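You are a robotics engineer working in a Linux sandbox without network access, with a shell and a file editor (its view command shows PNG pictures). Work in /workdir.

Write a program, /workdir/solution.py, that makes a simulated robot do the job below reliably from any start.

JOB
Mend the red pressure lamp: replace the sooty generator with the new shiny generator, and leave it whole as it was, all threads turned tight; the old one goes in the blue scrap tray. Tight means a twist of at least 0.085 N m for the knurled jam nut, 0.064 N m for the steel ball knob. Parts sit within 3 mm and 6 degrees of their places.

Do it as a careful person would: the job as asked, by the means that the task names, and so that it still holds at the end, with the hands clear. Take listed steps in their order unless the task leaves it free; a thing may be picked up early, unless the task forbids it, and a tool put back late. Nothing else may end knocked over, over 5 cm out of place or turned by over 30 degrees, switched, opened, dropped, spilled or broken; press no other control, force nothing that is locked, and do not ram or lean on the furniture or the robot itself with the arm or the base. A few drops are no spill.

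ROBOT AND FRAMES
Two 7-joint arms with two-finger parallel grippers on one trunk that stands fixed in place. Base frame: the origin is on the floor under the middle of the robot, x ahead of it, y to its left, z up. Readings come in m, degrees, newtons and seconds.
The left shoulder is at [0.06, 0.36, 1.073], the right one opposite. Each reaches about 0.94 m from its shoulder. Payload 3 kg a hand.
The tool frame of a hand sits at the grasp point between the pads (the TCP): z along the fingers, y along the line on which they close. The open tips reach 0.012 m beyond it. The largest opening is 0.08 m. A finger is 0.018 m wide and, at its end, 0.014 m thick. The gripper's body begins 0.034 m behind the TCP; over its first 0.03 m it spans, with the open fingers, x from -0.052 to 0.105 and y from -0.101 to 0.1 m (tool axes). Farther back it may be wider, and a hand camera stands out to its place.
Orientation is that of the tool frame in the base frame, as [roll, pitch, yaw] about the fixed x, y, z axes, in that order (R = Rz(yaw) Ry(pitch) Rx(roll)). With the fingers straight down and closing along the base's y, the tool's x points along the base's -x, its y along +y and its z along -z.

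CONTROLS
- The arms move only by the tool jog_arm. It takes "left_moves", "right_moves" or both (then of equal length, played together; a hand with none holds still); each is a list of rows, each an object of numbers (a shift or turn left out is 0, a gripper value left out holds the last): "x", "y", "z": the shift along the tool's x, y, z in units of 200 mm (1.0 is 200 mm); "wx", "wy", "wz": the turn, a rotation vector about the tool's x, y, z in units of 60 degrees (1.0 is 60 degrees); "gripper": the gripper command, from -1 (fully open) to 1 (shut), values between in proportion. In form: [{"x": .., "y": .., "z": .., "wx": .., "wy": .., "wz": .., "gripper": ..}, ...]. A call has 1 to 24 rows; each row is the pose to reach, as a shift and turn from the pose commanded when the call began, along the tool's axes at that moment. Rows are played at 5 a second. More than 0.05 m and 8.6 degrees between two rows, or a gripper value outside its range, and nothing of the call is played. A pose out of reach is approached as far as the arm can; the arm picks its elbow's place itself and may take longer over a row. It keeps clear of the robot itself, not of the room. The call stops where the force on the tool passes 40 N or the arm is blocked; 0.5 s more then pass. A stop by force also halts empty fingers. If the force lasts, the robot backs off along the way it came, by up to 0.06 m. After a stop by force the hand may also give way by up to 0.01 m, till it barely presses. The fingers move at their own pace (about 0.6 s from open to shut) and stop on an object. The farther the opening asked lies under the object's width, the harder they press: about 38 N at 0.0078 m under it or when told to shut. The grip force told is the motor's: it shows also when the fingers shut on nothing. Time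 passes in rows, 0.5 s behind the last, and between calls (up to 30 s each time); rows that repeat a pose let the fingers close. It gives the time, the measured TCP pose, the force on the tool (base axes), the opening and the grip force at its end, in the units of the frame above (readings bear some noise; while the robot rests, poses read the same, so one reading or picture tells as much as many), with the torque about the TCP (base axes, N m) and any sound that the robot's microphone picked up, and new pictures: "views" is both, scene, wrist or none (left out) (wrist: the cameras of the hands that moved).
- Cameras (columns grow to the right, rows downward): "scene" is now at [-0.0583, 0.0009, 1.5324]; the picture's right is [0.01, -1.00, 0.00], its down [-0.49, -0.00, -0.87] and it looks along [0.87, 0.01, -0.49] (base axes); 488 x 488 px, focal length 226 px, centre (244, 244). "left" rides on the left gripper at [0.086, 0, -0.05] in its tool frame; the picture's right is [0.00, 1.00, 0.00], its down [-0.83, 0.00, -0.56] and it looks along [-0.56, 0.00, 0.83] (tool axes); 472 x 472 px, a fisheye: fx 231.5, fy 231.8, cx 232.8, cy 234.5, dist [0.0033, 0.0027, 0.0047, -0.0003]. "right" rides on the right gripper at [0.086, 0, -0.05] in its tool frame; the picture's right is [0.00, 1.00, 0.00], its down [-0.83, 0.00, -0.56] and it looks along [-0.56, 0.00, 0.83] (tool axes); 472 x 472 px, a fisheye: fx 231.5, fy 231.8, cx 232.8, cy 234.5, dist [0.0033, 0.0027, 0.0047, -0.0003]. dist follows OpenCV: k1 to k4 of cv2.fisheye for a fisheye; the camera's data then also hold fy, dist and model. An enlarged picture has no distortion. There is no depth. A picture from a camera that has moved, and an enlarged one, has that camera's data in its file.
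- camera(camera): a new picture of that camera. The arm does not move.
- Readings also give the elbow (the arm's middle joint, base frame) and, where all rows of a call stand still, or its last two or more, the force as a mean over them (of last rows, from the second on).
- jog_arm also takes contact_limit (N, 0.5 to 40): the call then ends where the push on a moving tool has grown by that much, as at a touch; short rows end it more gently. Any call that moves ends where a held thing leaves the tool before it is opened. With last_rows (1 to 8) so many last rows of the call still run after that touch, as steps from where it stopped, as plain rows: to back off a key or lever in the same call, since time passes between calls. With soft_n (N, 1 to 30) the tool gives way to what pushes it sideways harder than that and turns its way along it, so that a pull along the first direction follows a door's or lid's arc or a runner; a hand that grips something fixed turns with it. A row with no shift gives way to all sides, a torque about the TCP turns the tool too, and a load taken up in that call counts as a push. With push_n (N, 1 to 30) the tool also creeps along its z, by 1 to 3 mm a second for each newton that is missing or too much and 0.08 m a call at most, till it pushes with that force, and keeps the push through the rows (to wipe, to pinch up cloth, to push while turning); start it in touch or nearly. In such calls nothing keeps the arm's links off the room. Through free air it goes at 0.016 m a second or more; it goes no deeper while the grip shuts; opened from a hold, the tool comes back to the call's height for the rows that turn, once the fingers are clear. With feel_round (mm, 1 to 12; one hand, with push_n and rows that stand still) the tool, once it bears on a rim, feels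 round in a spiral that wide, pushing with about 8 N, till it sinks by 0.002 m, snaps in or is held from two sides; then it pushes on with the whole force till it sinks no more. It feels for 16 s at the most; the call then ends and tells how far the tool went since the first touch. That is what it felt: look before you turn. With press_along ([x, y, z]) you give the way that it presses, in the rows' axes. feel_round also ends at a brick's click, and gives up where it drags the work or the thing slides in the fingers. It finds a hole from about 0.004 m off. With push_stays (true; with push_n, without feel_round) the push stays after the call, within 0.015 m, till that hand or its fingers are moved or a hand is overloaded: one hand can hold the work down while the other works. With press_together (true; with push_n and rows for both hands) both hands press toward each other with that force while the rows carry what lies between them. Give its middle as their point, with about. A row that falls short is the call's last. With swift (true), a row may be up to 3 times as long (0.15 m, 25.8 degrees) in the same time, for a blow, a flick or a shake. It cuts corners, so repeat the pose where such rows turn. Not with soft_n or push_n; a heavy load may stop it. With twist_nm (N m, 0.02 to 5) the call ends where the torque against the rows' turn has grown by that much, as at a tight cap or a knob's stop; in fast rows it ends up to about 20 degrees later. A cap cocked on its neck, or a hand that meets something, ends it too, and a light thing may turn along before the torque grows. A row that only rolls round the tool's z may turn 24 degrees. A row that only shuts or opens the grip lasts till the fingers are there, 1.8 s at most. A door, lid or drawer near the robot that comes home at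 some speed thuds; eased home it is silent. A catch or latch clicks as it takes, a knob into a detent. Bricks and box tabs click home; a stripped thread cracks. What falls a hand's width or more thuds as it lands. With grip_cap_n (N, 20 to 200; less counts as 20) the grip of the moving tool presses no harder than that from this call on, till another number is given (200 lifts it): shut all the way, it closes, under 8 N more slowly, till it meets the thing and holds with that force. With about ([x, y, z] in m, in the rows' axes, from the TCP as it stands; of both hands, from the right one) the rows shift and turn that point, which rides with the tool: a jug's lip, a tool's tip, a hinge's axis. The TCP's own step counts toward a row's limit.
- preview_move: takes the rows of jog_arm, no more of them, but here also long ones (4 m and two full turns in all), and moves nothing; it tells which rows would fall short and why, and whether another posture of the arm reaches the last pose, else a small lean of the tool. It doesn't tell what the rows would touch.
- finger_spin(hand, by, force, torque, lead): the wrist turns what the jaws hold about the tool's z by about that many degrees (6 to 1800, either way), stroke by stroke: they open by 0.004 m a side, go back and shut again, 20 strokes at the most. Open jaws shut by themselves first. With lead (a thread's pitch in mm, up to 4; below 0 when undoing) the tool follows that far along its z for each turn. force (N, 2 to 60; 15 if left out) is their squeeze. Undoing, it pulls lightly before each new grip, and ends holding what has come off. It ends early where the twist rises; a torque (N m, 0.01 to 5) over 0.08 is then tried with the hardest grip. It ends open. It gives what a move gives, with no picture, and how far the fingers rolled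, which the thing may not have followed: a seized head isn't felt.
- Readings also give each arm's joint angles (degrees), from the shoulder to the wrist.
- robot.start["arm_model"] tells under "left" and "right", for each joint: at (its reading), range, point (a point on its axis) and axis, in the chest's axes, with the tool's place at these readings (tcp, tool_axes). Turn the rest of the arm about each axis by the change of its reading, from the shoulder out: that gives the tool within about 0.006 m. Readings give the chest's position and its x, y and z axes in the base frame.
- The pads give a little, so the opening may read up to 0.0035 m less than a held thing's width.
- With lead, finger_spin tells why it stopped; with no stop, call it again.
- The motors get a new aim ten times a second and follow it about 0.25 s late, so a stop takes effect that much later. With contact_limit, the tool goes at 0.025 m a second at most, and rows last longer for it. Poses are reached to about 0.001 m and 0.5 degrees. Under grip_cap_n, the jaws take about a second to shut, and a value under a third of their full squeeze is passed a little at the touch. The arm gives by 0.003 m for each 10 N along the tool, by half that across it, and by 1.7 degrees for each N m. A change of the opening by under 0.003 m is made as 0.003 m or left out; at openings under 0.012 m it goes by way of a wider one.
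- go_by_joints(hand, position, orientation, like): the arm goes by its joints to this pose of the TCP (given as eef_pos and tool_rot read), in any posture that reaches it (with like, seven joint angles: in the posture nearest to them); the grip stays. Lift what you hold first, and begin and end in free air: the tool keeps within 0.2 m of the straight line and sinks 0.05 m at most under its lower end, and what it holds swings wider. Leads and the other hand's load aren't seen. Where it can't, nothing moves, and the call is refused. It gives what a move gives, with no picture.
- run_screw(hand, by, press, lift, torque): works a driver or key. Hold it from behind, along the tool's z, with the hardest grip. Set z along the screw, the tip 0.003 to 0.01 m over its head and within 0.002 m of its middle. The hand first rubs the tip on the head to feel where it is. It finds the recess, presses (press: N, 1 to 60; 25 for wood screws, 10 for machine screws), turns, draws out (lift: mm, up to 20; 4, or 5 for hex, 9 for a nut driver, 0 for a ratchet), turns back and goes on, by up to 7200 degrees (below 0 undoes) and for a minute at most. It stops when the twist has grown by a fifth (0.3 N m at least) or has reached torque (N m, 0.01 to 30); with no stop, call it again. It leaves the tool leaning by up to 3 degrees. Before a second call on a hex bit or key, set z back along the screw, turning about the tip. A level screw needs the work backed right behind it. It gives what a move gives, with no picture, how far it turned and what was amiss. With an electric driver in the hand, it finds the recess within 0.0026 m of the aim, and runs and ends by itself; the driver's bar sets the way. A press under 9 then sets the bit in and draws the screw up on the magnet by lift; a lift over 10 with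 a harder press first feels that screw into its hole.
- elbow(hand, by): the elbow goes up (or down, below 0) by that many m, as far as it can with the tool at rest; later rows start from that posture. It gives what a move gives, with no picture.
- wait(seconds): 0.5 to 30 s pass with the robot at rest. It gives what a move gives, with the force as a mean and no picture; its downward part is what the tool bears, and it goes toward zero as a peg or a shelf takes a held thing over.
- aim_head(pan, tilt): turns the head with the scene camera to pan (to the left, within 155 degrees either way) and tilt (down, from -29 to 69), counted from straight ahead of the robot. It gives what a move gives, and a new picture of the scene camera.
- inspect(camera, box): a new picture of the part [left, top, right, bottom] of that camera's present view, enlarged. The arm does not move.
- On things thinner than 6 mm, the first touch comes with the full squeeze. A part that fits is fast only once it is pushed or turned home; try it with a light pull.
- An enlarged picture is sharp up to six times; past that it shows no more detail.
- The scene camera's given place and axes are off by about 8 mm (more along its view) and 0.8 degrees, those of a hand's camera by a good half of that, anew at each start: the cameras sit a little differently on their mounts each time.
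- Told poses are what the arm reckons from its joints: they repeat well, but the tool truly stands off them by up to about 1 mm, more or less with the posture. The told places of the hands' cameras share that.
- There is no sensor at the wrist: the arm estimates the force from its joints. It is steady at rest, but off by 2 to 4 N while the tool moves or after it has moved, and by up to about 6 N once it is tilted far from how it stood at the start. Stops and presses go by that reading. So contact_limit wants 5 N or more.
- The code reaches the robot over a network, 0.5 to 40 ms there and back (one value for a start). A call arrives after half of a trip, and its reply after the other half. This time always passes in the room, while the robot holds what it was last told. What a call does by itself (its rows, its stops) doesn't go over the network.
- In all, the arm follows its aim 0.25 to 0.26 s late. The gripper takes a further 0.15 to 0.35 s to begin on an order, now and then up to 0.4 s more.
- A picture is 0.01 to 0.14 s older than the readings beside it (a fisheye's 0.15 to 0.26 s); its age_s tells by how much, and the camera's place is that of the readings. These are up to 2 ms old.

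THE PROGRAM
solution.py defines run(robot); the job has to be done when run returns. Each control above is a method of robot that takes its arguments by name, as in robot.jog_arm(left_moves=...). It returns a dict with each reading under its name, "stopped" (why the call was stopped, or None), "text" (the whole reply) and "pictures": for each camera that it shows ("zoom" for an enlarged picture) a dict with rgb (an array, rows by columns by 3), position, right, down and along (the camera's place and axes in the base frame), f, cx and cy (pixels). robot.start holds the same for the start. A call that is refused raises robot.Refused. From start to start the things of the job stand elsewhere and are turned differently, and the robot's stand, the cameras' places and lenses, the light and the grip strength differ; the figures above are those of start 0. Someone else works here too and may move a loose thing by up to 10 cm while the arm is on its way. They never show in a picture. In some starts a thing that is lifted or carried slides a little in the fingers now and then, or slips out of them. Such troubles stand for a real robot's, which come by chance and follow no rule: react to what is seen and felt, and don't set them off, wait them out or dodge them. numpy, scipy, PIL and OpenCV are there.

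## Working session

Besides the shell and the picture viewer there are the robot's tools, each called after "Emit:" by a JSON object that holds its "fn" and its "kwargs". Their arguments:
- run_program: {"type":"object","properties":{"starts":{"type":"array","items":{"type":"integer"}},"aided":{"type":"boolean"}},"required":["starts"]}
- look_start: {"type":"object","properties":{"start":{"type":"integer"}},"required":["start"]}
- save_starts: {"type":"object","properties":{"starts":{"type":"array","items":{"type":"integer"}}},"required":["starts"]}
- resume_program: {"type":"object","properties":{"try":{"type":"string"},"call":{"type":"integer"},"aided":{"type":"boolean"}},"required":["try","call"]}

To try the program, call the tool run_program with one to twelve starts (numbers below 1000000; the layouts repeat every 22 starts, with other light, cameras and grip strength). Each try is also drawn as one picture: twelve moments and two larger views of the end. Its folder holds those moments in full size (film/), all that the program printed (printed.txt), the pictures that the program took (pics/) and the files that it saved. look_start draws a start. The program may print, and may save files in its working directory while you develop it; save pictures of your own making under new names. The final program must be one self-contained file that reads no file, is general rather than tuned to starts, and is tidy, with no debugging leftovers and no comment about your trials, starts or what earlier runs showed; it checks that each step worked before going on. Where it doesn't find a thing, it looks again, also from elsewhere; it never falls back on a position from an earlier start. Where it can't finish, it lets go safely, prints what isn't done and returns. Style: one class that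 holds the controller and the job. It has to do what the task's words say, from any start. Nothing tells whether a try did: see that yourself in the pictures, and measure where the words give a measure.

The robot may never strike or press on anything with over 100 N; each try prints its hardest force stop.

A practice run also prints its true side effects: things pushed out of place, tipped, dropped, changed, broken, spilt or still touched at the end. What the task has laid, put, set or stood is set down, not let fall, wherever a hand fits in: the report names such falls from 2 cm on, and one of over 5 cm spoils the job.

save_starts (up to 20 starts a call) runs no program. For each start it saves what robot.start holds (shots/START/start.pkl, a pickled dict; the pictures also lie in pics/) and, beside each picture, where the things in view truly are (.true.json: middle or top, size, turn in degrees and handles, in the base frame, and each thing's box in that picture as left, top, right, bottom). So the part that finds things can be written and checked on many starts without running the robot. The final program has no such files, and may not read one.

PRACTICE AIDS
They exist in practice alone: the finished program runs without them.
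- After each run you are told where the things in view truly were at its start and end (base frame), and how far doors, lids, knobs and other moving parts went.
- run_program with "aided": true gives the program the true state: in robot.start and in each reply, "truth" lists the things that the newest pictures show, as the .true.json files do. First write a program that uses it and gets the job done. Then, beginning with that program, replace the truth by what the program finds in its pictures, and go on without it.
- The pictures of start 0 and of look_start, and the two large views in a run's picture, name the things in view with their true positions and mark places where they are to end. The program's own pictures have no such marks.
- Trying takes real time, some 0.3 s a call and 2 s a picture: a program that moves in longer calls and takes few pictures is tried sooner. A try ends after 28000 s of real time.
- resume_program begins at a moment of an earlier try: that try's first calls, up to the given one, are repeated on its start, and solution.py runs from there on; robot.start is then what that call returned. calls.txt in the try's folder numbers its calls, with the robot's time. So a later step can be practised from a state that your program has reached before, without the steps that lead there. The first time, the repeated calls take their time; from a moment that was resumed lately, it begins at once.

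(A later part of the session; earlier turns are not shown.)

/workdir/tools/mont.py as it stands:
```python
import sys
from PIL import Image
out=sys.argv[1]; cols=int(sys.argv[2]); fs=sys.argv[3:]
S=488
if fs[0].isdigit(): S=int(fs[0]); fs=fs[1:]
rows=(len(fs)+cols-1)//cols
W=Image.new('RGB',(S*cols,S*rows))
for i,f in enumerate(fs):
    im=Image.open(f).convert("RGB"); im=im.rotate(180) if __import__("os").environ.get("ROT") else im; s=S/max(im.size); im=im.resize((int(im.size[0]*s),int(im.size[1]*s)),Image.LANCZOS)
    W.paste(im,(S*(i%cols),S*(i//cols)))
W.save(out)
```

```bash
cd /workdir && cat dev/wrap.py | head -120; cat tools/nutlog.py; cat /tmp/tw.py; ls runs | tail -15
```

```text
# ---- development logging
import pickle as _pickle, copy as _copy, traceback as _tb, time as _time
_RESUME = {}
_NAMES = {'knob': 'steel ball knob', 'hood': 'red enamel hood', 'globe': 'dusty glass globe', 'burner': 'tarnished burner', 'cup': 'preheater cup',
          'nut': 'knurled jam nut', 'old generator': 'sooty generator', 'new generator': 'shiny generator', 'gallery': 'red lamp fount', 'board': 'red lamp fount',
          'stud': 'tarnished burner', 'stub': 'red lamp fount'}
_D = SimpleNamespace(n=0, pic=0, T={}, fresh=set(), lines=[], states=[], job=None, fits=[], best=[])


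def _say(*a):
    _D.lines.append(' '.join(str(x) for x in a))


def _mm(v):
    return np.round(np.asarray(v) * 1000, 1).tolist()


def _rel(p):
    return _mm(p - _D.job.board) if _D.job.board is not None else _mm(p)


def _foot(name):
    t = _D.T.get(_NAMES.get(name))
    if not t or _NAMES[name] not in _D.fresh or 'foot_top_z' not in t:
        return None
    p = np.array([*t['centre'][:2], t['foot_top_z'][0]])
    if name in ('burner', 'stud'):
        p += .0127 * toward(t['yaw'] + 90)
    if name == 'stub':
        p -= .027 * toward(t['yaw'] + 90)
    if name in ('stud', 'stub', 'gallery', 'board'):
        p[2] = .832
    return p


_call0 = Mender.call


def _call(self, control, **k):
    try:
        r = _call0(self, control, **k)
    except Exception as e:
        _say('REFUSED', control, e)
        raise
    _D.n += 1
    if control == 'inspect':
        _D.pic += 1
    if r.get('truth') and control == 'inspect':
        _D.fresh = {t['name'] for t in r['truth']}
        _D.T.update({t['name']: t for t in r['truth']})
    h = 'right' if 'right_moves' in k else 'left'
    if control not in ('inspect', 'wait'):
        n = self.now
        _say(_D.n, n['time_s'], control[:4], h[0], len(k.get(h + '_moves', [])), {a: b for a, b in k.items() if 'moves' not in a and a not in ('position', 'orientation', 'like', 'hand')} or '',
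             _rel(self.tcp(h)), round(self.heading(h)), 'F', np.round(n[h + '_ft_force']).astype(int).tolist(), 'op', round(n[h + '_opening'] * 1000, 1), round(n[h + '_gripper_force']),
             'q', np.round(n[h + '_joint angles']).astype(int).tolist(), 'STOP ' + r['stopped'][:150] if r['stopped'] else '')
    for l in r['text'].split('\n'):
        if 'heard' in l or 'reach' in l or 'left the' in l or 'short' in l:
            _say('   !!', _D.n, l[:200])
    return r


Mender.call = _call
_locate0 = locate


def locate(view, shape, foot, spread, mount, *a):
    fits = _locate0(view, shape, foot, spread, mount, *a)
    if not fits:
        return fits
    name = next(k for k, v in MODELS.items() if v['rings'] is shape['rings'] and v['tint'] == shape['tint'])
    t, f = _foot(name), fits[0]
    _D.best.append((round(float(f.support), 2), round(float(f.foot[2]), 2)))
    if _D.job.board is not None or len(a) == 0:
        held = bool(_D.job.held['left'] and _D.job.held['left'].name == name)
        _say('   see', _D.n, 'pic', _D.pic, name, 'held' * held, _rel(f.foot), 'sup %.2f' % f.support, 'lean %.0f az %.0f' % (lean(f.turn), bearing(f.turn[:, 2])) if lean(f.turn) > 9 else '', 'moved', _mm(f.foot - foot), 'yaw %.1f' % bearing(f.turn[:, 0]) if name in ('burner', 'board') else '',
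             *(('err', _mm(f.foot - t), 'true yaw', round(_D.T[_NAMES[name]]['yaw'] + 90, 1), 'tilt', _D.T[_NAMES[name]].get('tilt')) if t is not None else ()))
        _D.fits.append(dict(n=_D.n, pic=_D.pic, name=name, held=held, guess=foot, spread=spread, foot=f.foot, sup=f.support, true=t, mount=mount, tcp=view['tcp'], op=_D.job.now['left_opening'], turn=shape['turn']))
    return fits


_tray0 = find_tray


def find_tray(view, z):
    t = _tray0(view, z)
    _say('   tray', _D.n, 'pic', _D.pic, t and (_rel(t.middle), round(t.yaw), round(t.covered, 3), round(t.misfit, 3)), _D.T.get('scrap'))
    return t


_hood0 = find_hood


def find_hood(views, mount):
    c = _time.process_time(); _D.best = []
    h = _hood0(views, mount)
    _say('   hood', _D.n, len(views), h is not None and _mm(h - _foot('hood')) if _foot('hood') is not None else h, sorted(_D.best)[::-1][:12], 'cpu %.1f' % (_time.process_time() - c))
    return h


_attempt0 = Mender.attempt


def _attempt(self, what, step):
    state = {k: _copy.deepcopy(v) for k, v in vars(self).items() if k not in ('robot', 'now', 'lenses')}
    state['lenses'] = {h: dict({k: self.lenses[h][k] for k in ('f', 'cx', 'cy')}, rgb=[0] * len(self.lenses[h]['rgb'])) for h in SHOULDERS}
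    if _RESUME:
        if what != _RESUME['what'] and not _RESUME.get('on'):
            return True
        _RESUME['on'] = True
    if _STOP and _STOP in what:
        raise SystemError('stop')
    _D.states.append(dict(what=what, n=_D.n, t=self.now['time_s'], state=state))
    _say('=====', what, 'call', _D.n, 'cpu %.0f' % _time.process_time())

    def logged():
        try:
            step()
import sys,re
for d in sys.argv[1:]:
    t=open(d+'/log.txt').read()
    if '===== tighten the jam nut' not in t: continue
    t=t[t.index('===== tighten the jam nut'):]; t=t[:t.index('===== fit the cup')] if '===== fit the cup' in t else t
    o=[]
    for l in t.split('\n'):
        m=re.search(r'see .* gallery .*true yaw (\S+)',l)
        if m: o.append(m.group(1)[:-2] if m.group(1).endswith('.0') else m.group(1))
        elif 'twist_nm' in l: o.append('T!' if 'STOP' in l else 't')
        elif 'TROUBLE' in l: o.append('TROUBLE')
        elif "grip_cap_n': 20}" in l: o.append('s')
        elif ' nut  [' in l and 'err' in l: o.append('nut-err'+re.search(r'err \[.*?, .*?, (\S+)\]',l).group(1))
    print(d[5:],' '.join(o).replace('s ','s'))
import sys,re
for d in sys.argv[1:]:
    t=open(d+'/log.txt').read()
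    t=t[t.index('===== tighten the jam nut'):t.index('===== fit the cup')]
    o=[]; last=None
    for l in t.split('\n'):
        m=re.match(r'\d+ \S+ jog_ l .*?\] (-?\d+) F',l)
        if not m: continue
        y=int(m.group(1)); y=y-360 if y>90 else y
        if 'twist_nm' in l: o.append(('%d'%(last-y))+('!@%d'%last if 'STOP' in l else ''))
        last=y
    print(d[5:],' '.join(o[-16:]))
042_start5
042_start8
042_start9
043_start0
043_start1
043_start11
043_start12
043_start14
043_start15
043_start16
043_start2
043_start4
043_start5
043_start8
043_start9
```

```bash
cd /workdir && cat tools/pics.py dev/drops.py; sed -n 1,140p runs/043_start0/log.txt | cut -c1-220
```

```text
# pics.py run_folder cols size n n n  (ordinals of zoom pictures, as in log.txt)
import sys,subprocess,glob
d,cols,size=sys.argv[1:4]
fs=sorted(glob.glob(d+'/pics/*_zoom.png'),key=lambda f:int(f.split('/')[-1].split('_')[0]))
subprocess.run(['python3','/workdir/tools/mont.py','/tmp/m.png',cols,size]+[fs[int(n)-1] for n in sys.argv[4:]])

# ---- practice drops: (step, how many rows into carrying above which foot height)
_DROPS = [('take off the knob', .28, 0), ('take off the knob', .28, .09), ('tighten the knob', .10, 0), ('fit the hood', .08, 0),
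          ('take off the hood', .25, 0), ('take off the cup', .21, 0), ('fit the cup', .19, 0), ('unscrew the jam nut', .21, .02),
          ('tighten the jam nut', .17, 0), ('fit the new generator', .09, 0), ('fit the new generator', .2, .05), ('scrap the sooty generator', .15, .1)]
_call1 = Mender.call


def _call_drop(self, control, **k):
    if not hasattr(_D, 'drop'):
        _D.drop = _DROPS[_CASES[min(_CASES, key=lambda p: np.linalg.norm(np.subtract(p, self.robot.start['left_eef_pos'])))]] if not _RESUME else _DROPS[_RESUMED_CASE]
        print('practice drop', _D.drop)
    hand = 'right' if 'right_moves' in k else 'left'
    held = self.held[hand]
    if _D.drop and control == 'jog_arm' and held and _D.states and _D.states[-1]['what'] == _D.drop[0] and 'twist_nm' not in k:
        foot = self.held_foot(hand)
        _D.first = getattr(_D, 'first', foot)
        for i, row in enumerate(k[hand + '_moves']):
            p = foot + self.tool(hand) @ np.array([row.get(a, 0) * .2 for a in 'xyz'])
            if p[2] - self.board[2] > _D.drop[1] and apart(p, _D.first) >= _D.drop[2]:
                _D.drop = None
                _call1(self, control, **{hand + '_moves': k[hand + '_moves'][:i + 1]})
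                _say('DROP at', _rel(self.held_foot(hand)))
                _call1(self, control, **{hand + '_moves': [{'gripper': 1 - min(held.width + .008, .08) / .04}]})
                return dict(_call1(self, control, **{hand + '_moves': [{'gripper': 1}]}), stopped='the held thing left the tool')
    return _call1(self, control, **k)


Mender.call = _call_drop
_shift0 = Mender.shift_held


def _shift(self):
    h = self.held['left']
    _say('SHIFT hold', round(h.yaw), h.tilt, _mm(h.width), '->', _rel(h.end[0]), round(h.end[1]), h.end[2])
    _shift0(self)


Mender.shift_held = _shift
_RESUMED_CASE = 0
_CASES = {(0.537, 0.342, 1.36): 0, (0.531, 0.405, 1.304): 1, (0.474, 0.299, 1.297): 2, (0.508, 0.298, 1.372): 3, (0.52, 0.313, 1.347): 4, (0.553, 0.166, 1.272): 5, (0.467, 0.289, 1.341): 6, (0.461, 0.253, 1.276): 7, (0.522, 0.322, 1.32): 8, (0.46, 0.155, 1.338): 9, (0.523, 0.337, 1.348): 10, (0.52, 0.266, 1.374): 11}
===== find the lamp call 0 cpu 0
1 1.9 jog_ r 7  [500.2, -299.8, 1150.4] 40 F [0, 2, 0] op 80.1 0 q [24, -35, -19, 148, 8, 41, -39] 
2 3.7 jog_ l 6  [549.6, 149.5, 1300.1] 0 F [1, 4, -1] op 80.1 0 q [11, -12, 13, 102, -4, 76, 24] 
   hood 7 3 [-3.2, 1.3, 8.1] [(0.74, 1.05), (0.73, 1.05), (0.38, 0.95), (0.37, 0.93), (0.34, 0.87), (0.24, 0.4), (0.23, 0.39), (0.23, -0.24), (0.22, 0.39), (0.22, -0.25), (0.21, 0.6), (0.21, -0.09)] cpu 5.5
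8 12.2 jog_ l 6  [752.2, 161.5, 1300.2] 0 F [-2, 2, 0] op 80.1 0 q [12, 30, 10, 46, -10, 90, 19] 
   hood 10 1 [-2.1, 0.9, 8.7] [(0.81, 1.05), (0.81, 1.05), (0.48, 1.16), (0.47, 1.05), (0.28, 1.1)] cpu 0.8
11 16.5 jog_ l 9  [752.9, 161.5, 1171.7] 70 F [-2, 1, 1] op 80.1 0 q [15, 36, 2, 51, -1, 93, 87] 
   see 13 pic 6 hood  [754.1, 161.8, 1046.6] sup 0.70  moved [1.3, 0.9, -0.1]  err [-0.9, 1.8, 8.6] true yaw 0.0 tilt 0
14 20.5 jog_ l 10  [753.8, 162.1, 1166.4] 0 F [0, 1, -1] op 80.1 0 q [9, 19, 9, 86, -11, 57, 22] 
   see 16 pic 7 hood  [753.0, 161.4, 1046.7] sup 0.78  moved [-1.1, -0.4, 0.2]  err [-2.0, 1.4, 8.7] true yaw 0.0 tilt 0
17 23.1 jog_ l 3  [734.3, 161.8, 1161.5] 0 F [0, 3, -1] op 80.1 0 q [9, 30, 11, 64, -5, 87, 19] 
   see 19 pic 8 hood  [756.5, 161.6, 1046.7] sup 0.71  moved [2.9, 0.0, 0.1]  err [1.5, 1.6, 8.7] true yaw 0.0 tilt 0
20 27.4 jog_ l 12  [754.4, 161.6, 1155.9] -90 F [-1, 2, 0] op 80.1 0 q [4, 37, 22, 55, -13, 90, -69] 
   see 22 pic 9 hood  [756.4, 158.5, 1046.9] sup 0.72  moved [1.8, -3.1, 0.2]  err [1.4, -1.5, 8.9] true yaw 0.0 tilt 0
23 31.9 jog_ l 13  [704.6, 160.7, 1177.5] 180 F [0, 1, -1] op 80.1 0 q [-6, 3, 24, 115, -36, 22, -135] 
   see 25 pic 10 hood  [748.1, 158.6, 1042.8] sup 0.76  moved [-7.0, -2.3, -4.0]  err [-6.9, -1.4, 4.8] true yaw 0.0 tilt 0
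26 35.4 jog_ l 8  [723.3, 130.9, 1186.3] -120 F [-3, 3, 0] op 80.1 0 q [13, 27, 25, 74, -56, 89, -79] 
   see 28 pic 11 hood  [752.7, 153.4, 1042.8] sup 0.73  moved [-0.9, -7.0, -3.2]  err [-2.3, -6.6, 4.8] true yaw 0.0 tilt 0
29 38.4 jog_ l 5  [693.3, 128.5, 1215.2] -150 F [-1, 1, 0] op 80.1 0 q [-4, 16, 34, 84, -27, 74, -117] 
   see 31 pic 12 hood  [752.2, 156.8, 1045.5] sup 0.76  moved [-1.3, -2.5, 0.1]  err [-2.8, -3.2, 7.5] true yaw 0.0 tilt 0
   see 31 pic 12 board  [-3.5, -1.2, 0.0] sup 0.87  moved [-3.5, -1.2, 0.0] yaw 0.0 err [-2.5, -1.2, -0.4] true yaw 0.0 tilt 0
   tray 31 pic 12 ([58.3, -212.4, 18.0], 90, np.float64(0.0), np.float64(0.002)) {'name': 'scrap', 'top': [0.81, -0.045, 0.836], 'size': [0.119, 0.084], 'yaw': -90.0}
===== take off the knob call 31 cpu 10
32 44.2 jog_ l 19  [0.9, 0.0, 322.3] 0 F [-1, 2, 1] op 40.0 0 q [8, 36, 14, 55, -8, 90, 19] 
33 45.0 jog_ l 1  [-0.8, -0.3, 310.8] 0 F [-2, 0, 1] op 40.0 0 q [8, 35, 14, 58, -8, 88, 19] 
   see 35 pic 13 knob  [-0.2, 0.2, 260.0] sup 0.59  moved [-0.2, 0.2, 0.0]  err [-0.2, 0.2, -0.4] true yaw 0.0 tilt 0
36 46.9 jog_ l 1  [-0.2, 0.9, 299.4] 0 F [0, 2, 1] op 40.0 0 q [7, 35, 14, 61, -8, 85, 20] 
37 48.4 jog_ l 1 {'contact_limit': 7} [-0.1, -0.3, 275.8] 0 F [-1, 3, 0] op 40.0 0 q [5, 34, 16, 65, -9, 82, 21] 
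38 49.1 jog_ l 1  [0.1, 0.0, 274.3] 0 F [-1, 3, 0] op 40.0 0 q [5, 34, 16, 66, -9, 81, 20] 
39 112.1 fing l 0 {'by': -1080, 'lead': -1.0} [0.0, 0.0, 276.4] 80 F [-2, 1, 0] op 38.5 0 q [20, 34, -5, 64, 2, 82, 95] 
40 188.2 fing l 0 {'by': -1080, 'lead': -1.0} [0.3, -0.4, 278.4] 90 F [0, 2, 0] op 38.5 0 q [22, 35, -9, 63, 5, 83, 103] 
41 234.8 fing l 0 {'by': -1080, 'lead': -1.0} [0.5, 0.2, 284.3] 89 F [-1, 2, -4] op 24.6 18 q [22, 34, -10, 63, 6, 83, 103] STOP it has come off its thread and is still held
42 236.0 jog_ l 1 {'grip_cap_n': 25} [0.5, 0.1, 284.6] 89 F [-2, 2, -3] op 24.4 23 q [22, 34, -10, 63, 6, 83, 103] 
43 237.2 jog_ l 3  [0.5, 0.3, 297.9] 89 F [-1, 3, -2] op 24.4 22 q [22, 35, -10, 60, 6, 86, 103] 
DROP at [0.5, 0.4, 282.6]
44 238.6 jog_ l 1  [0.4, 0.3, 298.1] 89 F [-1, 3, -2] op 32.6 0 q [22, 35, -10, 60, 6, 86, 103] 
45 240.7 jog_ l 1  [0.1, 0.3, 301.3] 89 F [-2, 3, 5] op 0.0 10 q [22, 35, -10, 60, 6, 86, 103] 
TROUBLE RuntimeError('the knob slipped out of the fingers')
47 244.1 jog_ l 1 {'grip_cap_n': 200} [0.1, 0.3, 301.3] 89 F [-2, 3, -1] op 11.0 0 q [22, 35, -10, 60, 5, 86, 103] 
   see 49 pic 14 knob  [0.5, 0.2, 266.0] sup 0.66  moved [0.5, 0.2, 0.0]  err [0.4, 0.2, -0.4] true yaw 88.0 tilt 0
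   see 49 pic 14 knob  [1.8, 10.5, 278.3] sup 0.50 lean 90 az -96 moved [13.8, 10.5, 0.0]  err [1.7, 10.5, 11.9] true yaw 88.0 tilt 0
   see 49 pic 14 knob  [0.4, 0.4, 288.5] sup 0.32 lean 180 az 0 moved [0.4, 0.4, 0.0]  err [0.3, 0.4, 22.1] true yaw 88.0 tilt 0
50 247.6 jog_ l 1  [0.6, 0.7, 324.3] 89 F [-2, 1, -1] op 11.0 0 q [22, 36, -10, 54, 6, 90, 103] 
51 250.6 jog_ l 12  [0.6, -0.3, 329.3] 0 F [-1, 1, 1] op 40.0 0 q [15, 36, 3, 53, -2, 91, 17] 
52 251.3 jog_ l 1  [0.4, 1.0, 316.2] 0 F [1, 2, -1] op 40.0 0 q [14, 35, 3, 57, -2, 88, 17] 
   see 54 pic 15 knob  [0.0, 0.4, 266.0] sup 0.65  moved [-0.4, 0.2, 0.0]  err [0.0, 0.4, -0.4] true yaw 88.0 tilt 0
   see 54 pic 15 knob  [11.3, -2.8, 278.3] sup 0.59 lean 90 az 163 moved [22.8, -3.1, 0.0]  err [11.2, -2.8, 11.9] true yaw 88.0 tilt 0
   see 54 pic 15 knob  [0.2, 0.8, 288.5] sup 0.33 lean 180 az 0 moved [-0.3, 0.6, 0.0]  err [0.1, 0.8, 22.1] true yaw 88.0 tilt 0
55 254.7 jog_ l 1  [-0.7, -0.2, 305.7] 0 F [-1, 1, 1] op 40.0 0 q [14, 34, 3, 60, -2, 86, 17] 
56 256.2 jog_ l 1 {'contact_limit': 7} [0.0, 0.7, 280.8] 0 F [-1, 2, 1] op 40.0 0 q [14, 34, 3, 64, -1, 82, 16] 
57 257.0 jog_ l 1  [0.2, -0.2, 281.2] 0 F [0, 3, -1] op 40.0 0 q [14, 33, 3, 65, -2, 82, 17] 
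58 269.0 fing l 0 {'by': -1080, 'lead': -1.0} [-0.2, -0.1, 281.6] 34 F [-2, 3, 0] op 23.5 30 q [17, 33, -2, 65, 1, 82, 50] STOP it has come off its thread and is still held
   !! 58 heard: pop
59 270.2 jog_ l 1 {'grip_cap_n': 25} [-0.3, -0.1, 281.6] 34 F [-2, 3, 1] op 23.8 23 q [18, 33, -2, 65, 1, 82, 50] 
60 271.8 jog_ l 5 {'contact_limit': 12} [0.1, -0.1, 304.3] 34 F [-3, 2, -5] op 23.8 23 q [17, 34, -2, 60, 1, 86, 50] 
61 272.5 jog_ l 1  [-0.3, 0.0, 305.6] 34 F [-3, 1, -5] op 23.8 23 q [17, 35, -2, 59, 1, 87, 50] 
   see 63 pic 16 knob held [-0.1, -0.1, 291.5] sup 0.64  moved [0.1, 0.3, 0.4]  err [0.9, 0.9, 0.2] true yaw 96.0 tilt 0
   see 63 pic 16 knob held [-0.5, -0.5, 291.9] sup 0.65  moved [-0.4, -0.2, 7.8]  err [0.4, 0.5, 0.6] true yaw 96.0 tilt 0
64 277.0 jog_ l 14  [-88.2, 106.2, 305.3] -75 F [0, 0, -2] op 24.0 24 q [2, 10, 8, 97, -1, 74, -65] 
65 279.2 jog_ l 7 {'contact_limit': 8} [-88.2, 105.9, 274.6] -75 F [-2, 3, -2] op 24.0 24 q [2, 10, 8, 100, -2, 70, -65] STOP stopped in row 2 (left hand): the force on the tool changed by as much as was asked; the comma
   see 67 pic 17 knob held [-87.9, 105.4, 260.4] sup 0.58  moved [0.2, -0.5, 0.3]  err [0.1, -0.6, 8.0] true yaw -21.0 tilt 41
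   see 67 pic 17 knob held [-87.9, 105.7, 260.6] sup 0.56  moved [0.1, -0.2, 7.6]  err [0.0, -0.3, 8.3] true yaw -21.0 tilt 41
68 281.5 jog_ l 6 {'contact_limit': 10} [-88.0, 106.3, 274.2] -75 F [-1, 5, -1] op 24.0 24 q [2, 10, 8, 100, -2, 70, -65] STOP stopped in row 1 (left hand): the force on the tool changed by as much as was asked; the comm
69 282.5 jog_ l 24 {'contact_limit': 6} [-88.1, 105.8, 274.1] -75 F [-2, 4, -1] op 24.0 24 q [2, 10, 8, 100, -2, 70, -65] STOP stopped in row 3 (left hand): the force on the tool changed by as much as was asked; the comm
70 283.6 jog_ l 24 {'contact_limit': 5} [-88.2, 105.8, 273.8] -75 F [-2, 4, -2] op 24.0 24 q [2, 10, 8, 100, -2, 70, -65] STOP stopped in row 3 (left hand): the force on the tool changed by as much as was asked; the comm
   see 72 pic 18 knob held [-87.8, 104.9, 259.6] sup 0.54  moved [-0.0, -0.2, 0.2]  err [0.1, -1.1, 8.3] true yaw -22.0 tilt 43
   see 72 pic 18 knob held [-87.8, 105.1, 259.7] sup 0.53  moved [0.0, -0.0, 7.2]  err [0.2, -1.0, 8.4] true yaw -22.0 tilt 43
73 287.4 jog_ l 24  [-86.5, 116.0, 202.6] -75 F [-2, 5, 3] op 23.8 20 q [0, 12, 8, 109, 1, 56, -68] STOP stopped in row 11 (left hand): the force on the tool passed its limit at 49 N (the readings are from after the stop
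TROUBLE RuntimeError('stopped in row 11 (left hand): the force on the tool passed its limit at 49 N (the readings are from after the stop); the commanded pose is now the measured one')
75 291.3 jog_ l 7 {'contact_limit': 12} [-86.3, 114.4, 230.3] -75 F [-1, 1, -4] op 24.0 20 q [1, 12, 8, 104, -2, 64, -66] 
76 292.9 jog_ l 5  [-85.9, 114.8, 305.8] -74 F [-1, 3, -4] op 24.0 20 q [1, 10, 8, 96, -1, 74, -65] 
   see 78 pic 19 knob held [-85.0, 113.8, 291.4] sup 0.17  moved [0.5, 0.0, 0.1]  err [1.9, -7.2, -1.0] true yaw -15.0 tilt 13
   see 78 pic 19 knob held [-86.4, 113.5, 289.1] sup 0.21  moved [-0.8, -0.3, 4.8]  err [0.6, -7.5, -3.2] true yaw -15.0 tilt 13
79 294.8 jog_ l 1  [-88.4, 105.4, 305.8] -75 F [0, 4, -3] op 24.0 20 q [2, 10, 8, 96, -2, 74, -65] 
80 301.4 jog_ l 7 {'contact_limit': 8} [-89.4, 105.6, 161.8] -75 F [1, 2, -1] op 23.8 20 q [2, 16, 8, 110, -3, 55, -64] STOP stopped in row 4 (left hand): the force on the tool changed by as much as was asked; the comman
   !! 80 heard: crash, thud
   see 82 pic 20 knob held [-89.0, 104.9, 147.7] sup 0.32  moved [-0.1, 0.1, -0.0]  err [2.0, -7.2, -4.6] true yaw -15.0 tilt 3
   see 82 pic 20 knob held [-88.7, 104.8, 147.5] sup 0.29  moved [0.2, 0.1, 6.8]  err [2.3, -7.2, -4.9] true yaw -15.0 tilt 3
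83 303.6 jog_ l 4 {'contact_limit': 10} [-89.0, 105.4, 160.6] -75 F [-1, 1, -2] op 22.9 22 q [2, 16, 8, 110, -3, 55, -64] STOP stopped in row 1 (left hand): the force on the tool changed by as much as was asked; the comm
84 304.6 jog_ l 24 {'contact_limit': 6} [-88.7, 105.4, 160.4] -75 F [0, 2, -2] op 22.9 21 q [2, 16, 8, 110, -3, 55, -64] STOP stopped in row 2 (left hand): the force on the tool changed by as much as was asked; the comma
85 305.8 jog_ l 24 {'contact_limit': 5} [-88.5, 105.4, 160.4] -75 F [0, 2, -2] op 22.9 22 q [2, 16, 8, 110, -3, 55, -64] STOP stopped in row 3 (left hand): the force on the tool changed by as much as was asked; the comma
   see 87 pic 21 knob held [-87.5, 104.2, 146.5] sup 0.21  moved [0.4, -0.3, 0.2]  err [2.5, -8.8, -5.8] true yaw -12.0 tilt 3
   see 87 pic 21 knob held [-87.1, 104.7, 150.0] sup 0.26  moved [0.7, 0.2, 10.7]  err [2.9, -8.3, -2.3] true yaw -12.0 tilt 3
88 308.3 jog_ l 13  [-87.4, 105.5, 141.7] -75 F [0, 2, 3] op 17.2 0 q [2, 17, 8, 111, -3, 52, -64] STOP stopped in row 5 (left hand): the held thing left the tool; the commanded pose is now the measured one
   !! 88 stopped in row 5 (left hand): the held thing left the tool; the commanded pose is now the measured one
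   !! 89 heard: thud, thud, thud
TROUBLE RuntimeError('the knob slipped out of the fingers')
90 311.4 jog_ l 1 {'grip_cap_n': 200} [-87.3, 105.7, 140.7] -75 F [0, 2, 2] op 11.0 0 q [2, 17, 8, 111, -3, 51, -64] 
   see 92 pic 22 knob  [-96.6, 104.5, 0.0] sup 0.08  moved [-8.5, -0.5, 0.0]  err [235.4, -420.6, 837.6] true yaw 7.0 tilt 110
   see 92 pic 22 knob  [-108.3, 103.2, 12.3] sup 0.07 lean 90 az 8 moved [-8.2, -1.8, 0.0]  err [223.7, -421.8, 849.9] true yaw 7.0 tilt 110
   see 92 pic 22 knob  [-96.5, 105.1, 22.5] sup 0.05 lean 180 az 0 moved [-8.4, 0.2, 0.0]  err [235.5, -419.9, 860.1] true yaw 7.0 tilt 110
93 315.9 jog_ l 5  [-87.9, 104.8, 320.7] -75 F [-2, 0, -1] op 11.0 0 q [1, 10, 8, 94, -2, 76, -65] 
94 318.6 jog_ l 11  [-177.9, 75.4, 321.0] -150 F [-1, 1, 1] op 11.0 0 q [7, -16, 11, 130, -26, 47, -117] 
95 319.3 jog_ l 1  [-177.7, 75.7, 321.1] -150 F [-1, 1, 1] op 11.0 0 q [7, -16, 11, 130, -26, 47, -117] 
   see 97 pic 23 knob  [-85.7, 103.7, 0.0] sup 0.01  moved [2.4, -1.2, 0.0]  err [246.2, -421.3, 837.6] true yaw 7.0 tilt 110
   see 97 pic 23 knob  [-98.0, 105.0, 12.3] sup 0.05 lean 90 az -4 moved [2.1, 0.1, 0.0]  err [233.9, -420.0, 849.9] true yaw 7.0 tilt 110
   see 97 pic 23 knob  [-89.6, 103.9, 22.5] sup 0.01 lean 180 az 0 moved [-1.6, -1.0, 0.0]  err [242.3, -421.1, 860.1] true yaw 7.0 tilt 110
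   see 98 pic 24 knob  [19.8, -151.3, 0.0] sup 0.40  moved [19.6, 68.7, 0.0]  err [351.8, -676.3, 837.6] true yaw 7.0 tilt 110
   see 98 pic 24 knob  [5.8, -243.9, 12.3] sup 0.44 lean 90 az 16 moved [17.6, -23.9, 0.0]  err [337.8, -768.9, 849.9] true yaw 7.0 tilt 110
   see 98 pic 24 knob  [88.7, -120.3, 22.5] sup 0.24 lean 180 az 0 moved [88.5, 99.7, 0.0]  err [420.7, -645.4, 860.1] true yaw 7.0 tilt 110
   see 99 pic 25 knob  [21.6, -239.7, 0.0] sup 0.18  moved [4.3, 0.8, 0.0]  err [353.6, -764.7, 837.6] true yaw 7.0 tilt 110
   see 99 pic 25 knob  [5.3, -250.6, 12.3] sup 0.42 lean 90 az 20 moved [-0.1, -10.1, 0.0]  err [337.2, -775.6, 849.9] true yaw 7.0 tilt 110
   see 99 pic 25 knob  [21.0, -240.7, 22.5] sup 0.15 lean 180 az 0 moved [3.7, -0.3, 0.0]  err [353.0, -765.7, 860.1] true yaw 7.0 tilt 110
   see 100 pic 26 knob  [88.2, -258.6, 0.0] sup 0.12  moved [-2.3, -0.6, 0.0]  err [420.1, -783.6, 837.6] true yaw 7.0 tilt 110
   see 100 pic 26 knob  [97.3, -267.8, 12.3] sup 0.42 lean 90 az 123 moved [18.8, -9.9, 0.0]  err [429.3, -792.9, 849.9] true yaw 7.0 tilt 110
   see 100 pic 26 knob  [88.5, -259.1, 22.5] sup 0.19 lean 180 az 0 moved [-2.0, -1.2, 0.0]  err [420.5, -784.1, 860.1] true yaw 7.0 tilt 110
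   see 101 pic 27 knob  [16.3, -235.3, 0.0] sup 0.10  moved [-0.1, 0.0, 0.0]  err [348.3, -760.3, 837.6] true yaw 7.0 tilt 110
   see 101 pic 27 knob  [5.4, -246.4, 12.3] sup 0.42 lean 90 az 22 moved [1.0, -11.0, 0.0]  err [337.4, -771.4, 849.9] true yaw 7.0 tilt 110
   see 101 pic 27 knob  [21.2, -239.5, 22.5] sup 0.14 lean 180 az 0 moved [4.7, -4.1, 0.0]  err [353.1, -764.5, 860.1] true yaw 7.0 tilt 110
   see 102 pic 28 knob  [-65.5, 7.1, 0.0] sup 0.44  moved [-65.5, 7.1, 0.0]  err [266.5, -517.9, 837.6] true yaw 7.0 tilt 110
   see 102 pic 28 knob  [-110.3, -6.0, 12.3] sup 0.56 lean 90 az -180 moved [-98.3, -6.0, 0.0]  err [221.7, -531.0, 849.9] true yaw 7.0 tilt 110
   see 102 pic 28 knob  [-122.8, -106.2, 22.5] sup 0.32 lean 180 az 0 moved [-122.8, -106.2, 0.0]  err [209.2, -631.3, 860.1] true yaw 7.0 tilt 110
   see 103 pic 29 knob  [-122.8, -5.4, -12.0] sup 0.26  moved [-0.5, 0.8, 0.0]  err [209.2, -530.4, 825.6] true yaw 7.0 tilt 110
   see 103 pic 29 knob  [-111.8, -6.1, 0.3] sup 0.47 lean 90 az 180 moved [22.5, 0.0, 0.0]  err [220.2, -531.1, 837.9] true yaw 7.0 tilt 110
   see 103 pic 29 knob  [-121.7, -9.6, 10.5] sup 0.20 lean 180 az 0 moved [0.5, -3.4, 0.0]  err [210.2, -534.6, 848.1] true yaw 7.0 tilt 110
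   see 104 pic 30 knob  [-120.2, 96.0, -12.0] sup 0.11  moved [2.2, -0.0, 0.0]  err [211.7, -429.1, 825.6] true yaw 7.0 tilt 110
   see 104 pic 30 knob  [-112.1, 94.6, 0.3] sup 0.46 lean 90 az 180 moved [22.4, -1.4, 0.0]  err [219.9, -430.4, 837.9] true yaw 7.0 tilt 110
   see 104 pic 30 knob  [-121.0, 94.7, 10.5] sup 0.11 lean 180 az 0 moved [1.5, -1.3, 0.0]  err [211.0, -430.3, 848.1] true yaw 7.0 tilt 110
   see 105 pic 31 knob  [-121.6, -11.8, -12.0] sup 0.28  moved [0.6, 0.6, 0.0]  err [210.3, -536.8, 825.6] true yaw 7.0 tilt 110
   see 105 pic 31 knob  [-111.8, -11.7, 0.3] sup 0.47 lean 90 az 179 moved [22.4, 0.7, 0.0]  err [220.2, -536.7, 837.9] true yaw 7.0 tilt 110
   see 105 pic 31 knob  [-121.7, -11.3, 10.5] sup 0.20 lean 180 az 0 moved [0.5, 1.1, 0.0]  err [210.3, -536.3, 848.1] true yaw 7.0 tilt 110
   see 106 pic 32 knob  [49.2, 156.6, 0.0] sup 0.41  moved [49.4, -63.4, 0.0]  err [381.2, -368.4, 837.6] true yaw 7.0 tilt 110
   see 106 pic 32 knob  [-110.4, 139.5, 12.3] sup 0.66 lean 90 az 179 moved [-98.3, -80.5, 0.0]  err [221.5, -385.5, 849.9] true yaw 7.0 tilt 110
   see 106 pic 32 knob  [53.4, 156.4, 22.5] sup 0.32 lean 180 az 0 moved [53.6, -63.6, 0.0]  err [385.4, -368.6, 860.1] true yaw 7.0 tilt 110
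   see 107 pic 33 knob  [-121.9, 145.2, -12.0] sup 0.22  moved [0.5, 5.4, 0.0]  err [210.0, -379.8, 825.6] true yaw 7.0 tilt 110
   see 107 pic 33 knob  [-112.1, 138.7, 0.3] sup 0.47 lean 90 az 180 moved [22.3, -1.1, 0.0]  err [219.9, -386.3, 837.9] true yaw 7.0 tilt 110
   see 107 pic 33 knob  [-121.9, 144.6, 10.5] sup 0.19 lean 180 az 0 moved [0.5, 4.8, 0.0]  err [210.1, -380.4, 848.1] true yaw 7.0 tilt 110
   see 108 pic 34 knob  [-121.9, 144.5, -12.0] sup 0.22  moved [0.6, 3.2, 0.0]  err [210.1, -380.6, 825.6] true yaw 7.0 tilt 110
   see 108 pic 34 knob  [-112.1, 140.3, 0.3] sup 0.47 lean 90 az 180 moved [22.4, -0.9, 0.0]  err [219.9, -384.7, 837.9] true yaw 7.0 tilt 110
   see 108 pic 34 knob  [-121.9, 147.3, 10.5] sup 0.17 lean 180 az 0 moved [0.5, 6.1, 0.0]  err [210.0, -377.7, 848.1] true yaw 7.0 tilt 110
   see 109 pic 35 knob  [-121.9, 212.1, -12.0] sup 0.30  moved [0.9, 2.5, 0.0]  err [210.1, -312.9, 825.6] true yaw 7.0 tilt 110
   see 109 pic 35 knob  [-112.0, 211.4, 0.3] sup 0.49 lean 90 az -180 moved [22.7, 1.8, 0.0]  err [220.0, -313.6, 837.9] true yaw 7.0 tilt 110
   see 109 pic 35 knob  [-121.8, 207.4, 10.5] sup 0.21 lean 180 az 0 moved [0.9, -2.2, 0.0]  err [210.1, -317.6, 848.1] true yaw 7.0 tilt 110
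110 348.4 jog_ l 22  [-127.8, 211.0, 312.1] 15 F [-1, 1, -2] op 46.0 0 q [-10, -11, 10, 128, -7, 39, 20] 
111 350.3 jog_ l 7  [-126.3, 211.5, 45.8] 15 F [-1, 2, -1] op 46.0 0 q [-3, 18, -4, 135, -48, 4, 56] 
   see 113 pic 36 knob  [-128.2, 206.0, -12.0] sup 0.08  moved [-4.2, -5.4, 0.0]  err [203.7, -319.0, 825.6] true yaw 7.0 tilt 110
   see 113 pic 36 knob  [-139.9, 208.1, 0.3] sup 0.08 lean 90 az 48 moved [-3.9, -3.3, 0.0]  err [192.0, -316.9, 837.9] true yaw 7.0 tilt 110
   see 113 pic 36 knob  [-127.8, 208.0, 10.5] sup 0.23 lean 180 az 0 moved [-3.8, -3.4, 0.0]  err [204.1, -317.0, 848.1] true yaw 7.0 tilt 110
114 354.9 jog_ l 7  [-127.4, 211.1, 321.1] 15 F [-1, 2, -3] op 46.0 0 q [-11, -11, 11, 127, -6, 40, 19] 
115 359.8 jog_ l 22  [-201.8, 182.2, 320.9] -150 F [-2, 2, 0] op 46.0 0 q [3, -24, 3, 140, -24, 42, -129] 
```

```bash
cd /workdir && python3 tools/pics.py runs/043_start0 3 330 14 15 16 17 18 19; ls runs/043_start0 runs/043_start0/film; sed -n 55,66p runs/043_start0/calls.txt | cut -c1-250
```

```text
runs/043_start0:
calls.txt
film
film.png
log.pkl
log.txt
pics
printed.txt
solution.py

runs/043_start0/film:
00_0s.png
01_18s.png
02_23s.png
03_35s.png
04_112s.png
05_188s.png
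06_248s.png
07_269s.png
08_301s.png
09_340s.png
10_360s.png
11_379s.png
55 254.7 s jog_arm
56 256.2 s jog_arm
57 257.0 s jog_arm
58 269.0 s finger_spin
59 270.2 s jog_arm
60 271.8 s jog_arm
61 272.5 s jog_arm
62 273.5 s wait
63 273.5 s inspect
64 277.0 s jog_arm
65 279.2 s jog_arm
66 280.2 s wait
```

View /tmp/m.png

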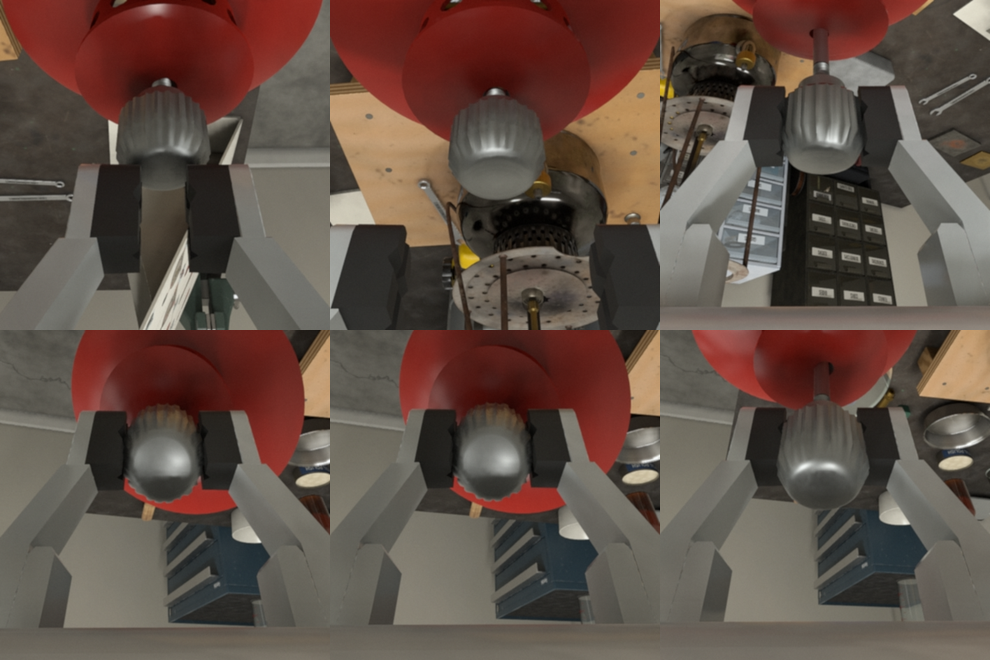

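```bash
cd /workdir && for d in runs/043_start4 runs/043_start12 runs/041_start18; do echo "#### $d"; grep -n "=====\|TROUBLE\|DROP\|heard\|left the" $d/log.txt | cut -c1-150; done
```

```text
#### runs/043_start4
1:===== find the lamp call 0 cpu 0
23:===== take off the knob call 31 cpu 9
48:===== take off the hood call 57 cpu 9
71:===== see how the lamp is turned call 81 cpu 10
76:===== take off the globe call 86 cpu 10
86:97 320.5 jog_ l 10  [-31.0, 36.8, 389.5] -140 F [0, 0, -1] op 2.0 0 q [15, -2, 16, 108, -46, 65, -92] STOP stopped in row 10 (left hand): the held 
87:   !! 97 stopped in row 10 (left hand): the held thing left the tool; the commanded pose is now the measured one
88:TROUBLE RuntimeError('the globe slipped out of the fingers')
117:===== pull the burner call 130 cpu 11
131:   !! 144 heard: pop
152:===== take off the cup call 165 cpu 13
177:===== unscrew the jam nut call 192 cpu 14
292:===== scrap the sooty generator call 309 cpu 15
318:===== fit the new generator call 337 cpu 15
341:===== tighten the jam nut call 361 cpu 16
496:===== fit the cup call 548 cpu 20
519:===== fit the burner call 572 cpu 21
542:   !! 595 heard: snap
548:===== fit the globe call 601 cpu 23
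571:===== fit the hood call 625 cpu 23
582:DROP at [-46.6, 219.9, 88.1]
585:TROUBLE RuntimeError('the hood slipped out of the fingers')
595:651 1103.3 jog_ l 18  [-46.7, 219.9, 132.9] -70 F [0, 0, -2] op 37.4 0 q [-4, 8, 7, 125, -1, 47, -66] STOP stopped in row 5 (left hand): the held 
596:   !! 651 stopped in row 5 (left hand): the held thing left the tool; the commanded pose is now the measured one
597:TROUBLE RuntimeError('the hood slipped out of the fingers')
623:===== tighten the knob call 680 cpu 24
631:689 1150.2 jog_ l 7 {'contact_limit': 12} [-88.0, 105.1, 44.9] -74 F [2, 1, -3] op 18.1 0 q [6, 15, 10, 132, -4, 34, -56] STOP stopped in row 7 (l
632:   !! 689 stopped in row 7 (left hand): the held thing left the tool; the commanded pose is now the measured one
633:TROUBLE RuntimeError('the knob slipped out of the fingers')
#### runs/043_start12
1:===== find the lamp call 0 cpu 0
23:===== take off the knob call 31 cpu 9
48:===== take off the hood call 57 cpu 9
71:===== see how the lamp is turned call 81 cpu 10
76:===== take off the globe call 86 cpu 10
86:97 316.2 jog_ l 10  [-30.2, 36.7, 291.0] -141 F [1, 0, -2] op 0.0 23 q [15, 13, 7, 103, -54, 52, -90] STOP stopped in row 4 (left hand): the held t
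87:   !! 97 stopped in row 4 (left hand): the held thing left the tool; the commanded pose is now the measured one
88:TROUBLE RuntimeError('the globe slipped out of the fingers')
162:TROUBLE RuntimeError('the globe does not go into its place')
228:TROUBLE RuntimeError('the globe does not go into its place')
294:TROUBLE RuntimeError('the globe does not go into its place')
#### runs/041_start18
1:===== find the lamp call 0 cpu 0
20:===== take off the knob call 28 cpu 3
45:===== take off the hood call 54 cpu 4
68:===== see how the lamp is turned call 78 cpu 4
73:===== take off the globe call 83 cpu 5
97:===== pull the burner call 108 cpu 5
111:   !! 122 heard: pop
132:===== take off the cup call 143 cpu 8
157:===== unscrew the jam nut call 170 cpu 8
272:===== scrap the sooty generator call 287 cpu 9
298:===== fit the new generator call 315 cpu 9
321:===== tighten the jam nut call 339 cpu 10
332:351 710.5 jog_ l 5  [9.4, -27.3, 241.0] -110 F [-1, -1, 0] op 8.3 0 q [34, 50, -4, 49, -41, 92, -76] STOP stopped in row 5 (left hand): the held t
333:   !! 351 stopped in row 5 (left hand): the held thing left the tool; the commanded pose is now the measured one
334:TROUBLE RuntimeError('the nut slipped out of the fingers')
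374:TROUBLE RuntimeError('the nut is nowhere to be seen')
415:TROUBLE RuntimeError('the nut is nowhere to be seen')
455:TROUBLE RuntimeError('the nut is nowhere to be seen')
```

```bash
cd /workdir && awk '/===== take off the globe/,0' runs/043_start12/log.txt | head -60 | sed 's/ q \[.*\] / /' | cut -c1-190
```

```text
===== take off the globe call 86 cpu 10
87 302.2 jog_ l 1  [-0.3, -0.4, 310.0] 0 F [0, 1, 0] op 80.1 0 
88 306.5 jog_ l 19  [-30.9, 35.8, 311.1] -140 F [1, 0, 0] op 12.5 0 
89 307.5 jog_ l 2  [-29.9, 38.2, 270.6] -140 F [1, 2, 2] op 12.5 0 
   see 91 pic 22 globe  [0.6, 0.3, 113.0] sup 0.86  moved [0.6, 0.3, 0.0]  err [-0.7, -0.6, 0.1] true yaw 0.0 tilt 0
92 309.3 jog_ l 1  [-28.8, 36.5, 253.1] -140 F [1, 0, 2] op 12.5 0 
93 311.5 jog_ l 2 {'contact_limit': 7} [-30.4, 36.6, 211.5] -140 F [1, -1, 0] op 12.5 0 
94 312.2 jog_ l 1  [-29.4, 37.7, 211.0] -140 F [0, -2, 1] op 12.5 0 
95 313.3 jog_ l 1 {'grip_cap_n': 30} [-30.4, 36.6, 211.4] -140 F [-1, -1, 0] op 4.2 30 
96 315.2 jog_ l 7 {'contact_limit': 12} [-29.8, 37.4, 241.2] -140 F [0, -1, -4] op 4.2 30 
97 316.2 jog_ l 10  [-30.2, 36.7, 291.0] -141 F [1, 0, -2] op 0.0 23 STOP stopped in row 4 (left hand): the held thing left the tool; the commanded pose is now the measured one
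   !! 97 stopped in row 4 (left hand): the held thing left the tool; the commanded pose is now the measured one
TROUBLE RuntimeError('the globe slipped out of the fingers')
99 319.4 jog_ l 1 {'grip_cap_n': 200} [-30.0, 36.6, 290.7] -141 F [1, -1, -2] op 10.9 0 
   see 101 pic 23 globe  [-0.9, 1.2, 113.0] sup 0.84  moved [-0.9, 1.2, 0.0]  err [-0.2, -0.7, 0.1] true yaw 12.0 tilt 0
102 321.2 jog_ l 1  [-31.5, 37.6, 271.3] -140 F [1, 0, 1] op 10.9 0 
   see 104 pic 24 globe  [-0.7, 1.0, 113.0] sup 0.80  moved [0.2, -0.1, 0.0]  err [-0.0, -0.9, 0.1] true yaw 12.0 tilt 0
105 323.1 jog_ l 1  [-31.5, 37.3, 253.5] -140 F [2, 1, -1] op 10.9 0 
106 325.2 jog_ l 2 {'contact_limit': 7} [-30.9, 37.9, 211.1] -140 F [0, -1, 2] op 10.9 0 
107 326.0 jog_ l 1  [-31.0, 37.8, 210.6] -140 F [1, 1, 0] op 10.9 0 
108 327.1 jog_ l 1 {'grip_cap_n': 30} [-31.2, 37.2, 210.9] -140 F [1, 0, 1] op 3.9 30 
109 329.0 jog_ l 7 {'contact_limit': 12} [-30.8, 37.5, 241.1] -140 F [2, 1, -4] op 3.9 30 
110 331.5 jog_ l 10  [-30.6, 36.6, 389.0] -140 F [1, -1, -2] op 3.9 30 
   see 112 pic 25 globe held [-0.1, 2.1, 290.5] sup 0.85  moved [0.8, 1.5, 0.1]  err [-0.4, -0.8, 0.6] true yaw 14.0 tilt 1
   see 112 pic 25 globe held [-0.1, 2.1, 290.6] sup 0.86  moved [0.7, 1.5, 7.2]  err [-0.4, -0.7, 0.7] true yaw 14.0 tilt 1
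113 334.9 jog_ l 5  [30.8, 198.4, 389.6] -150 F [0, 0, -3] op 3.9 31 
114 346.2 jog_ l 7 {'contact_limit': 8} [31.3, 199.6, 137.7] -150 F [0, 0, -2] op 3.9 30 
   see 116 pic 26 globe held [53.5, 161.0, 39.7] sup 0.61  moved [-2.0, 0.8, -0.1]  err [1.3, 2.1, 6.7] true yaw 3.0 tilt 5
   see 116 pic 26 globe held [53.7, 160.8, 39.1] sup 0.61  moved [-1.8, 0.6, 6.4]  err [1.5, 1.9, 6.2] true yaw 3.0 tilt 5
   see 117 pic 27 block  [55.6, 160.0, 0.0] sup 0.84  moved [0.0, 0.2, 0.0] 
118 348.1 jog_ l 1 {'contact_limit': 10} [33.5, 199.1, 138.3] -150 F [0, 0, -2] op 3.9 30 
119 350.4 jog_ l 9 {'contact_limit': 6} [33.0, 198.5, 105.3] -150 F [1, 0, 0] op 3.9 30 
120 352.1 jog_ l 8 {'contact_limit': 5} [33.5, 198.7, 102.7] -150 F [1, 0, 0] op 3.9 30 STOP stopped in row 6 (left hand): the force on the tool changed by as much as was asked; the commande
   see 122 pic 28 globe held [56.5, 159.7, 5.0] sup 0.63  moved [-0.3, -0.3, 0.1]  err [0.3, 1.8, 7.1] true yaw 4.0 tilt 5
   see 122 pic 28 globe held [57.0, 158.7, 4.0] sup 0.62  moved [0.2, -1.4, 6.0]  err [0.8, 0.8, 6.1] true yaw 4.0 tilt 5
123 354.4 jog_ l 4  [34.4, 198.6, 137.4] -150 F [0, 1, -3] op 3.9 30 
124 355.1 jog_ l 1 {'contact_limit': 8} [32.9, 198.8, 138.3] -151 F [1, -1, -3] op 3.9 30 
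   see 126 pic 29 globe held [54.2, 159.7, 40.1] sup 0.59  moved [-0.4, -0.4, -0.1]  err [-0.1, 0.8, 7.2] true yaw 3.0 tilt 5
   see 126 pic 29 globe held [54.8, 158.7, 38.9] sup 0.60  moved [0.2, -1.3, 5.7]  err [0.5, -0.2, 6.0] true yaw 3.0 tilt 5
   see 127 pic 30 block  [54.6, 159.8, 0.0] sup 0.85  moved [-1.0, -0.2, 0.0] 
128 357.0 jog_ l 1 {'contact_limit': 10} [33.0, 199.2, 137.9] -150 F [0, 0, -2] op 3.9 30 
129 359.1 jog_ l 8 {'contact_limit': 6} [32.9, 198.6, 106.7] -150 F [2, -1, -1] op 3.9 30 
130 360.5 jog_ l 8 {'contact_limit': 5} [33.1, 199.3, 102.9] -150 F [1, 0, 0] op 3.9 31 STOP stopped in row 5 (left hand): the force on the tool changed by as much as was asked; the commande
   see 132 pic 31 globe held [54.9, 159.8, 5.0] sup 0.64  moved [0.3, 0.4, 0.2]  err [0.7, 1.9, 6.1] true yaw 3.0 tilt 5
   see 132 pic 31 globe held [56.2, 159.2, 3.2] sup 0.62  moved [1.6, -0.2, 5.3]  err [1.9, 1.4, 4.3] true yaw 3.0 tilt 5
133 362.9 jog_ l 4  [32.9, 199.3, 137.4] -150 F [0, 0, -4] op 3.9 30 
134 363.6 jog_ l 1 {'contact_limit': 8} [32.4, 198.5, 138.1] -150 F [0, 0, -4] op 3.9 30 
   see 136 pic 32 globe held [54.1, 159.5, 40.0] sup 0.60  moved [-0.3, -0.2, -0.1]  err [-0.1, 1.6, 7.1] true yaw 3.0 tilt 5
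   see 136 pic 32 globe held [54.8, 158.2, 38.6] sup 0.63  moved [0.4, -1.5, 5.4]  err [0.6, 0.3, 5.7] true yaw 3.0 tilt 5
   see 137 pic 33 block  [55.4, 159.8, 0.0] sup 0.86  moved [0.8, -0.0, 0.0] 
138 365.4 jog_ l 1 {'contact_limit': 10} [35.4, 198.5, 137.7] -151 F [0, -1, -2] op 3.9 30 
139 367.6 jog_ l 8 {'contact_limit': 6} [34.7, 199.5, 106.0] -150 F [1, 1, -1] op 3.9 30 
140 369.0 jog_ l 8 {'contact_limit': 5} [35.0, 199.5, 102.9] -150 F [1, 0, 0] op 3.9 30 STOP stopped in row 5 (left hand): the force on the tool changed by as much as was asked; the commande
   see 142 pic 34 globe held [57.1, 160.1, 4.9] sup 0.64  moved [-0.2, -0.5, -0.0]  err [-0.2, 1.2, 6.0] true yaw 4.0 tilt 5
   see 142 pic 34 globe held [57.7, 159.5, 4.0] sup 0.64  moved [0.4, -1.1, 6.1]  err [0.4, 0.6, 5.1] true yaw 4.0 tilt 5
143 371.4 jog_ l 4  [35.3, 199.4, 137.6] -150 F [2, -1, -4] op 3.9 30 
144 372.1 jog_ l 1 {'contact_limit': 8} [34.0, 199.6, 138.4] -151 F [0, 0, -4] op 3.9 30 
   see 146 pic 35 globe held [54.6, 159.4, 40.2] sup 0.61  moved [-0.2, -0.7, 0.1]  err [-0.7, 0.5, 7.3] true yaw 3.0 tilt 5
   see 146 pic 35 globe held [55.5, 159.1, 38.7] sup 0.62  moved [0.7, -1.0, 5.6]  err [0.3, 0.2, 5.8] true yaw 3.0 tilt 5
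   see 147 pic 36 block  [55.4, 160.0, 0.0] sup 0.85  moved [-0.0, 0.2, 0.0] 
```

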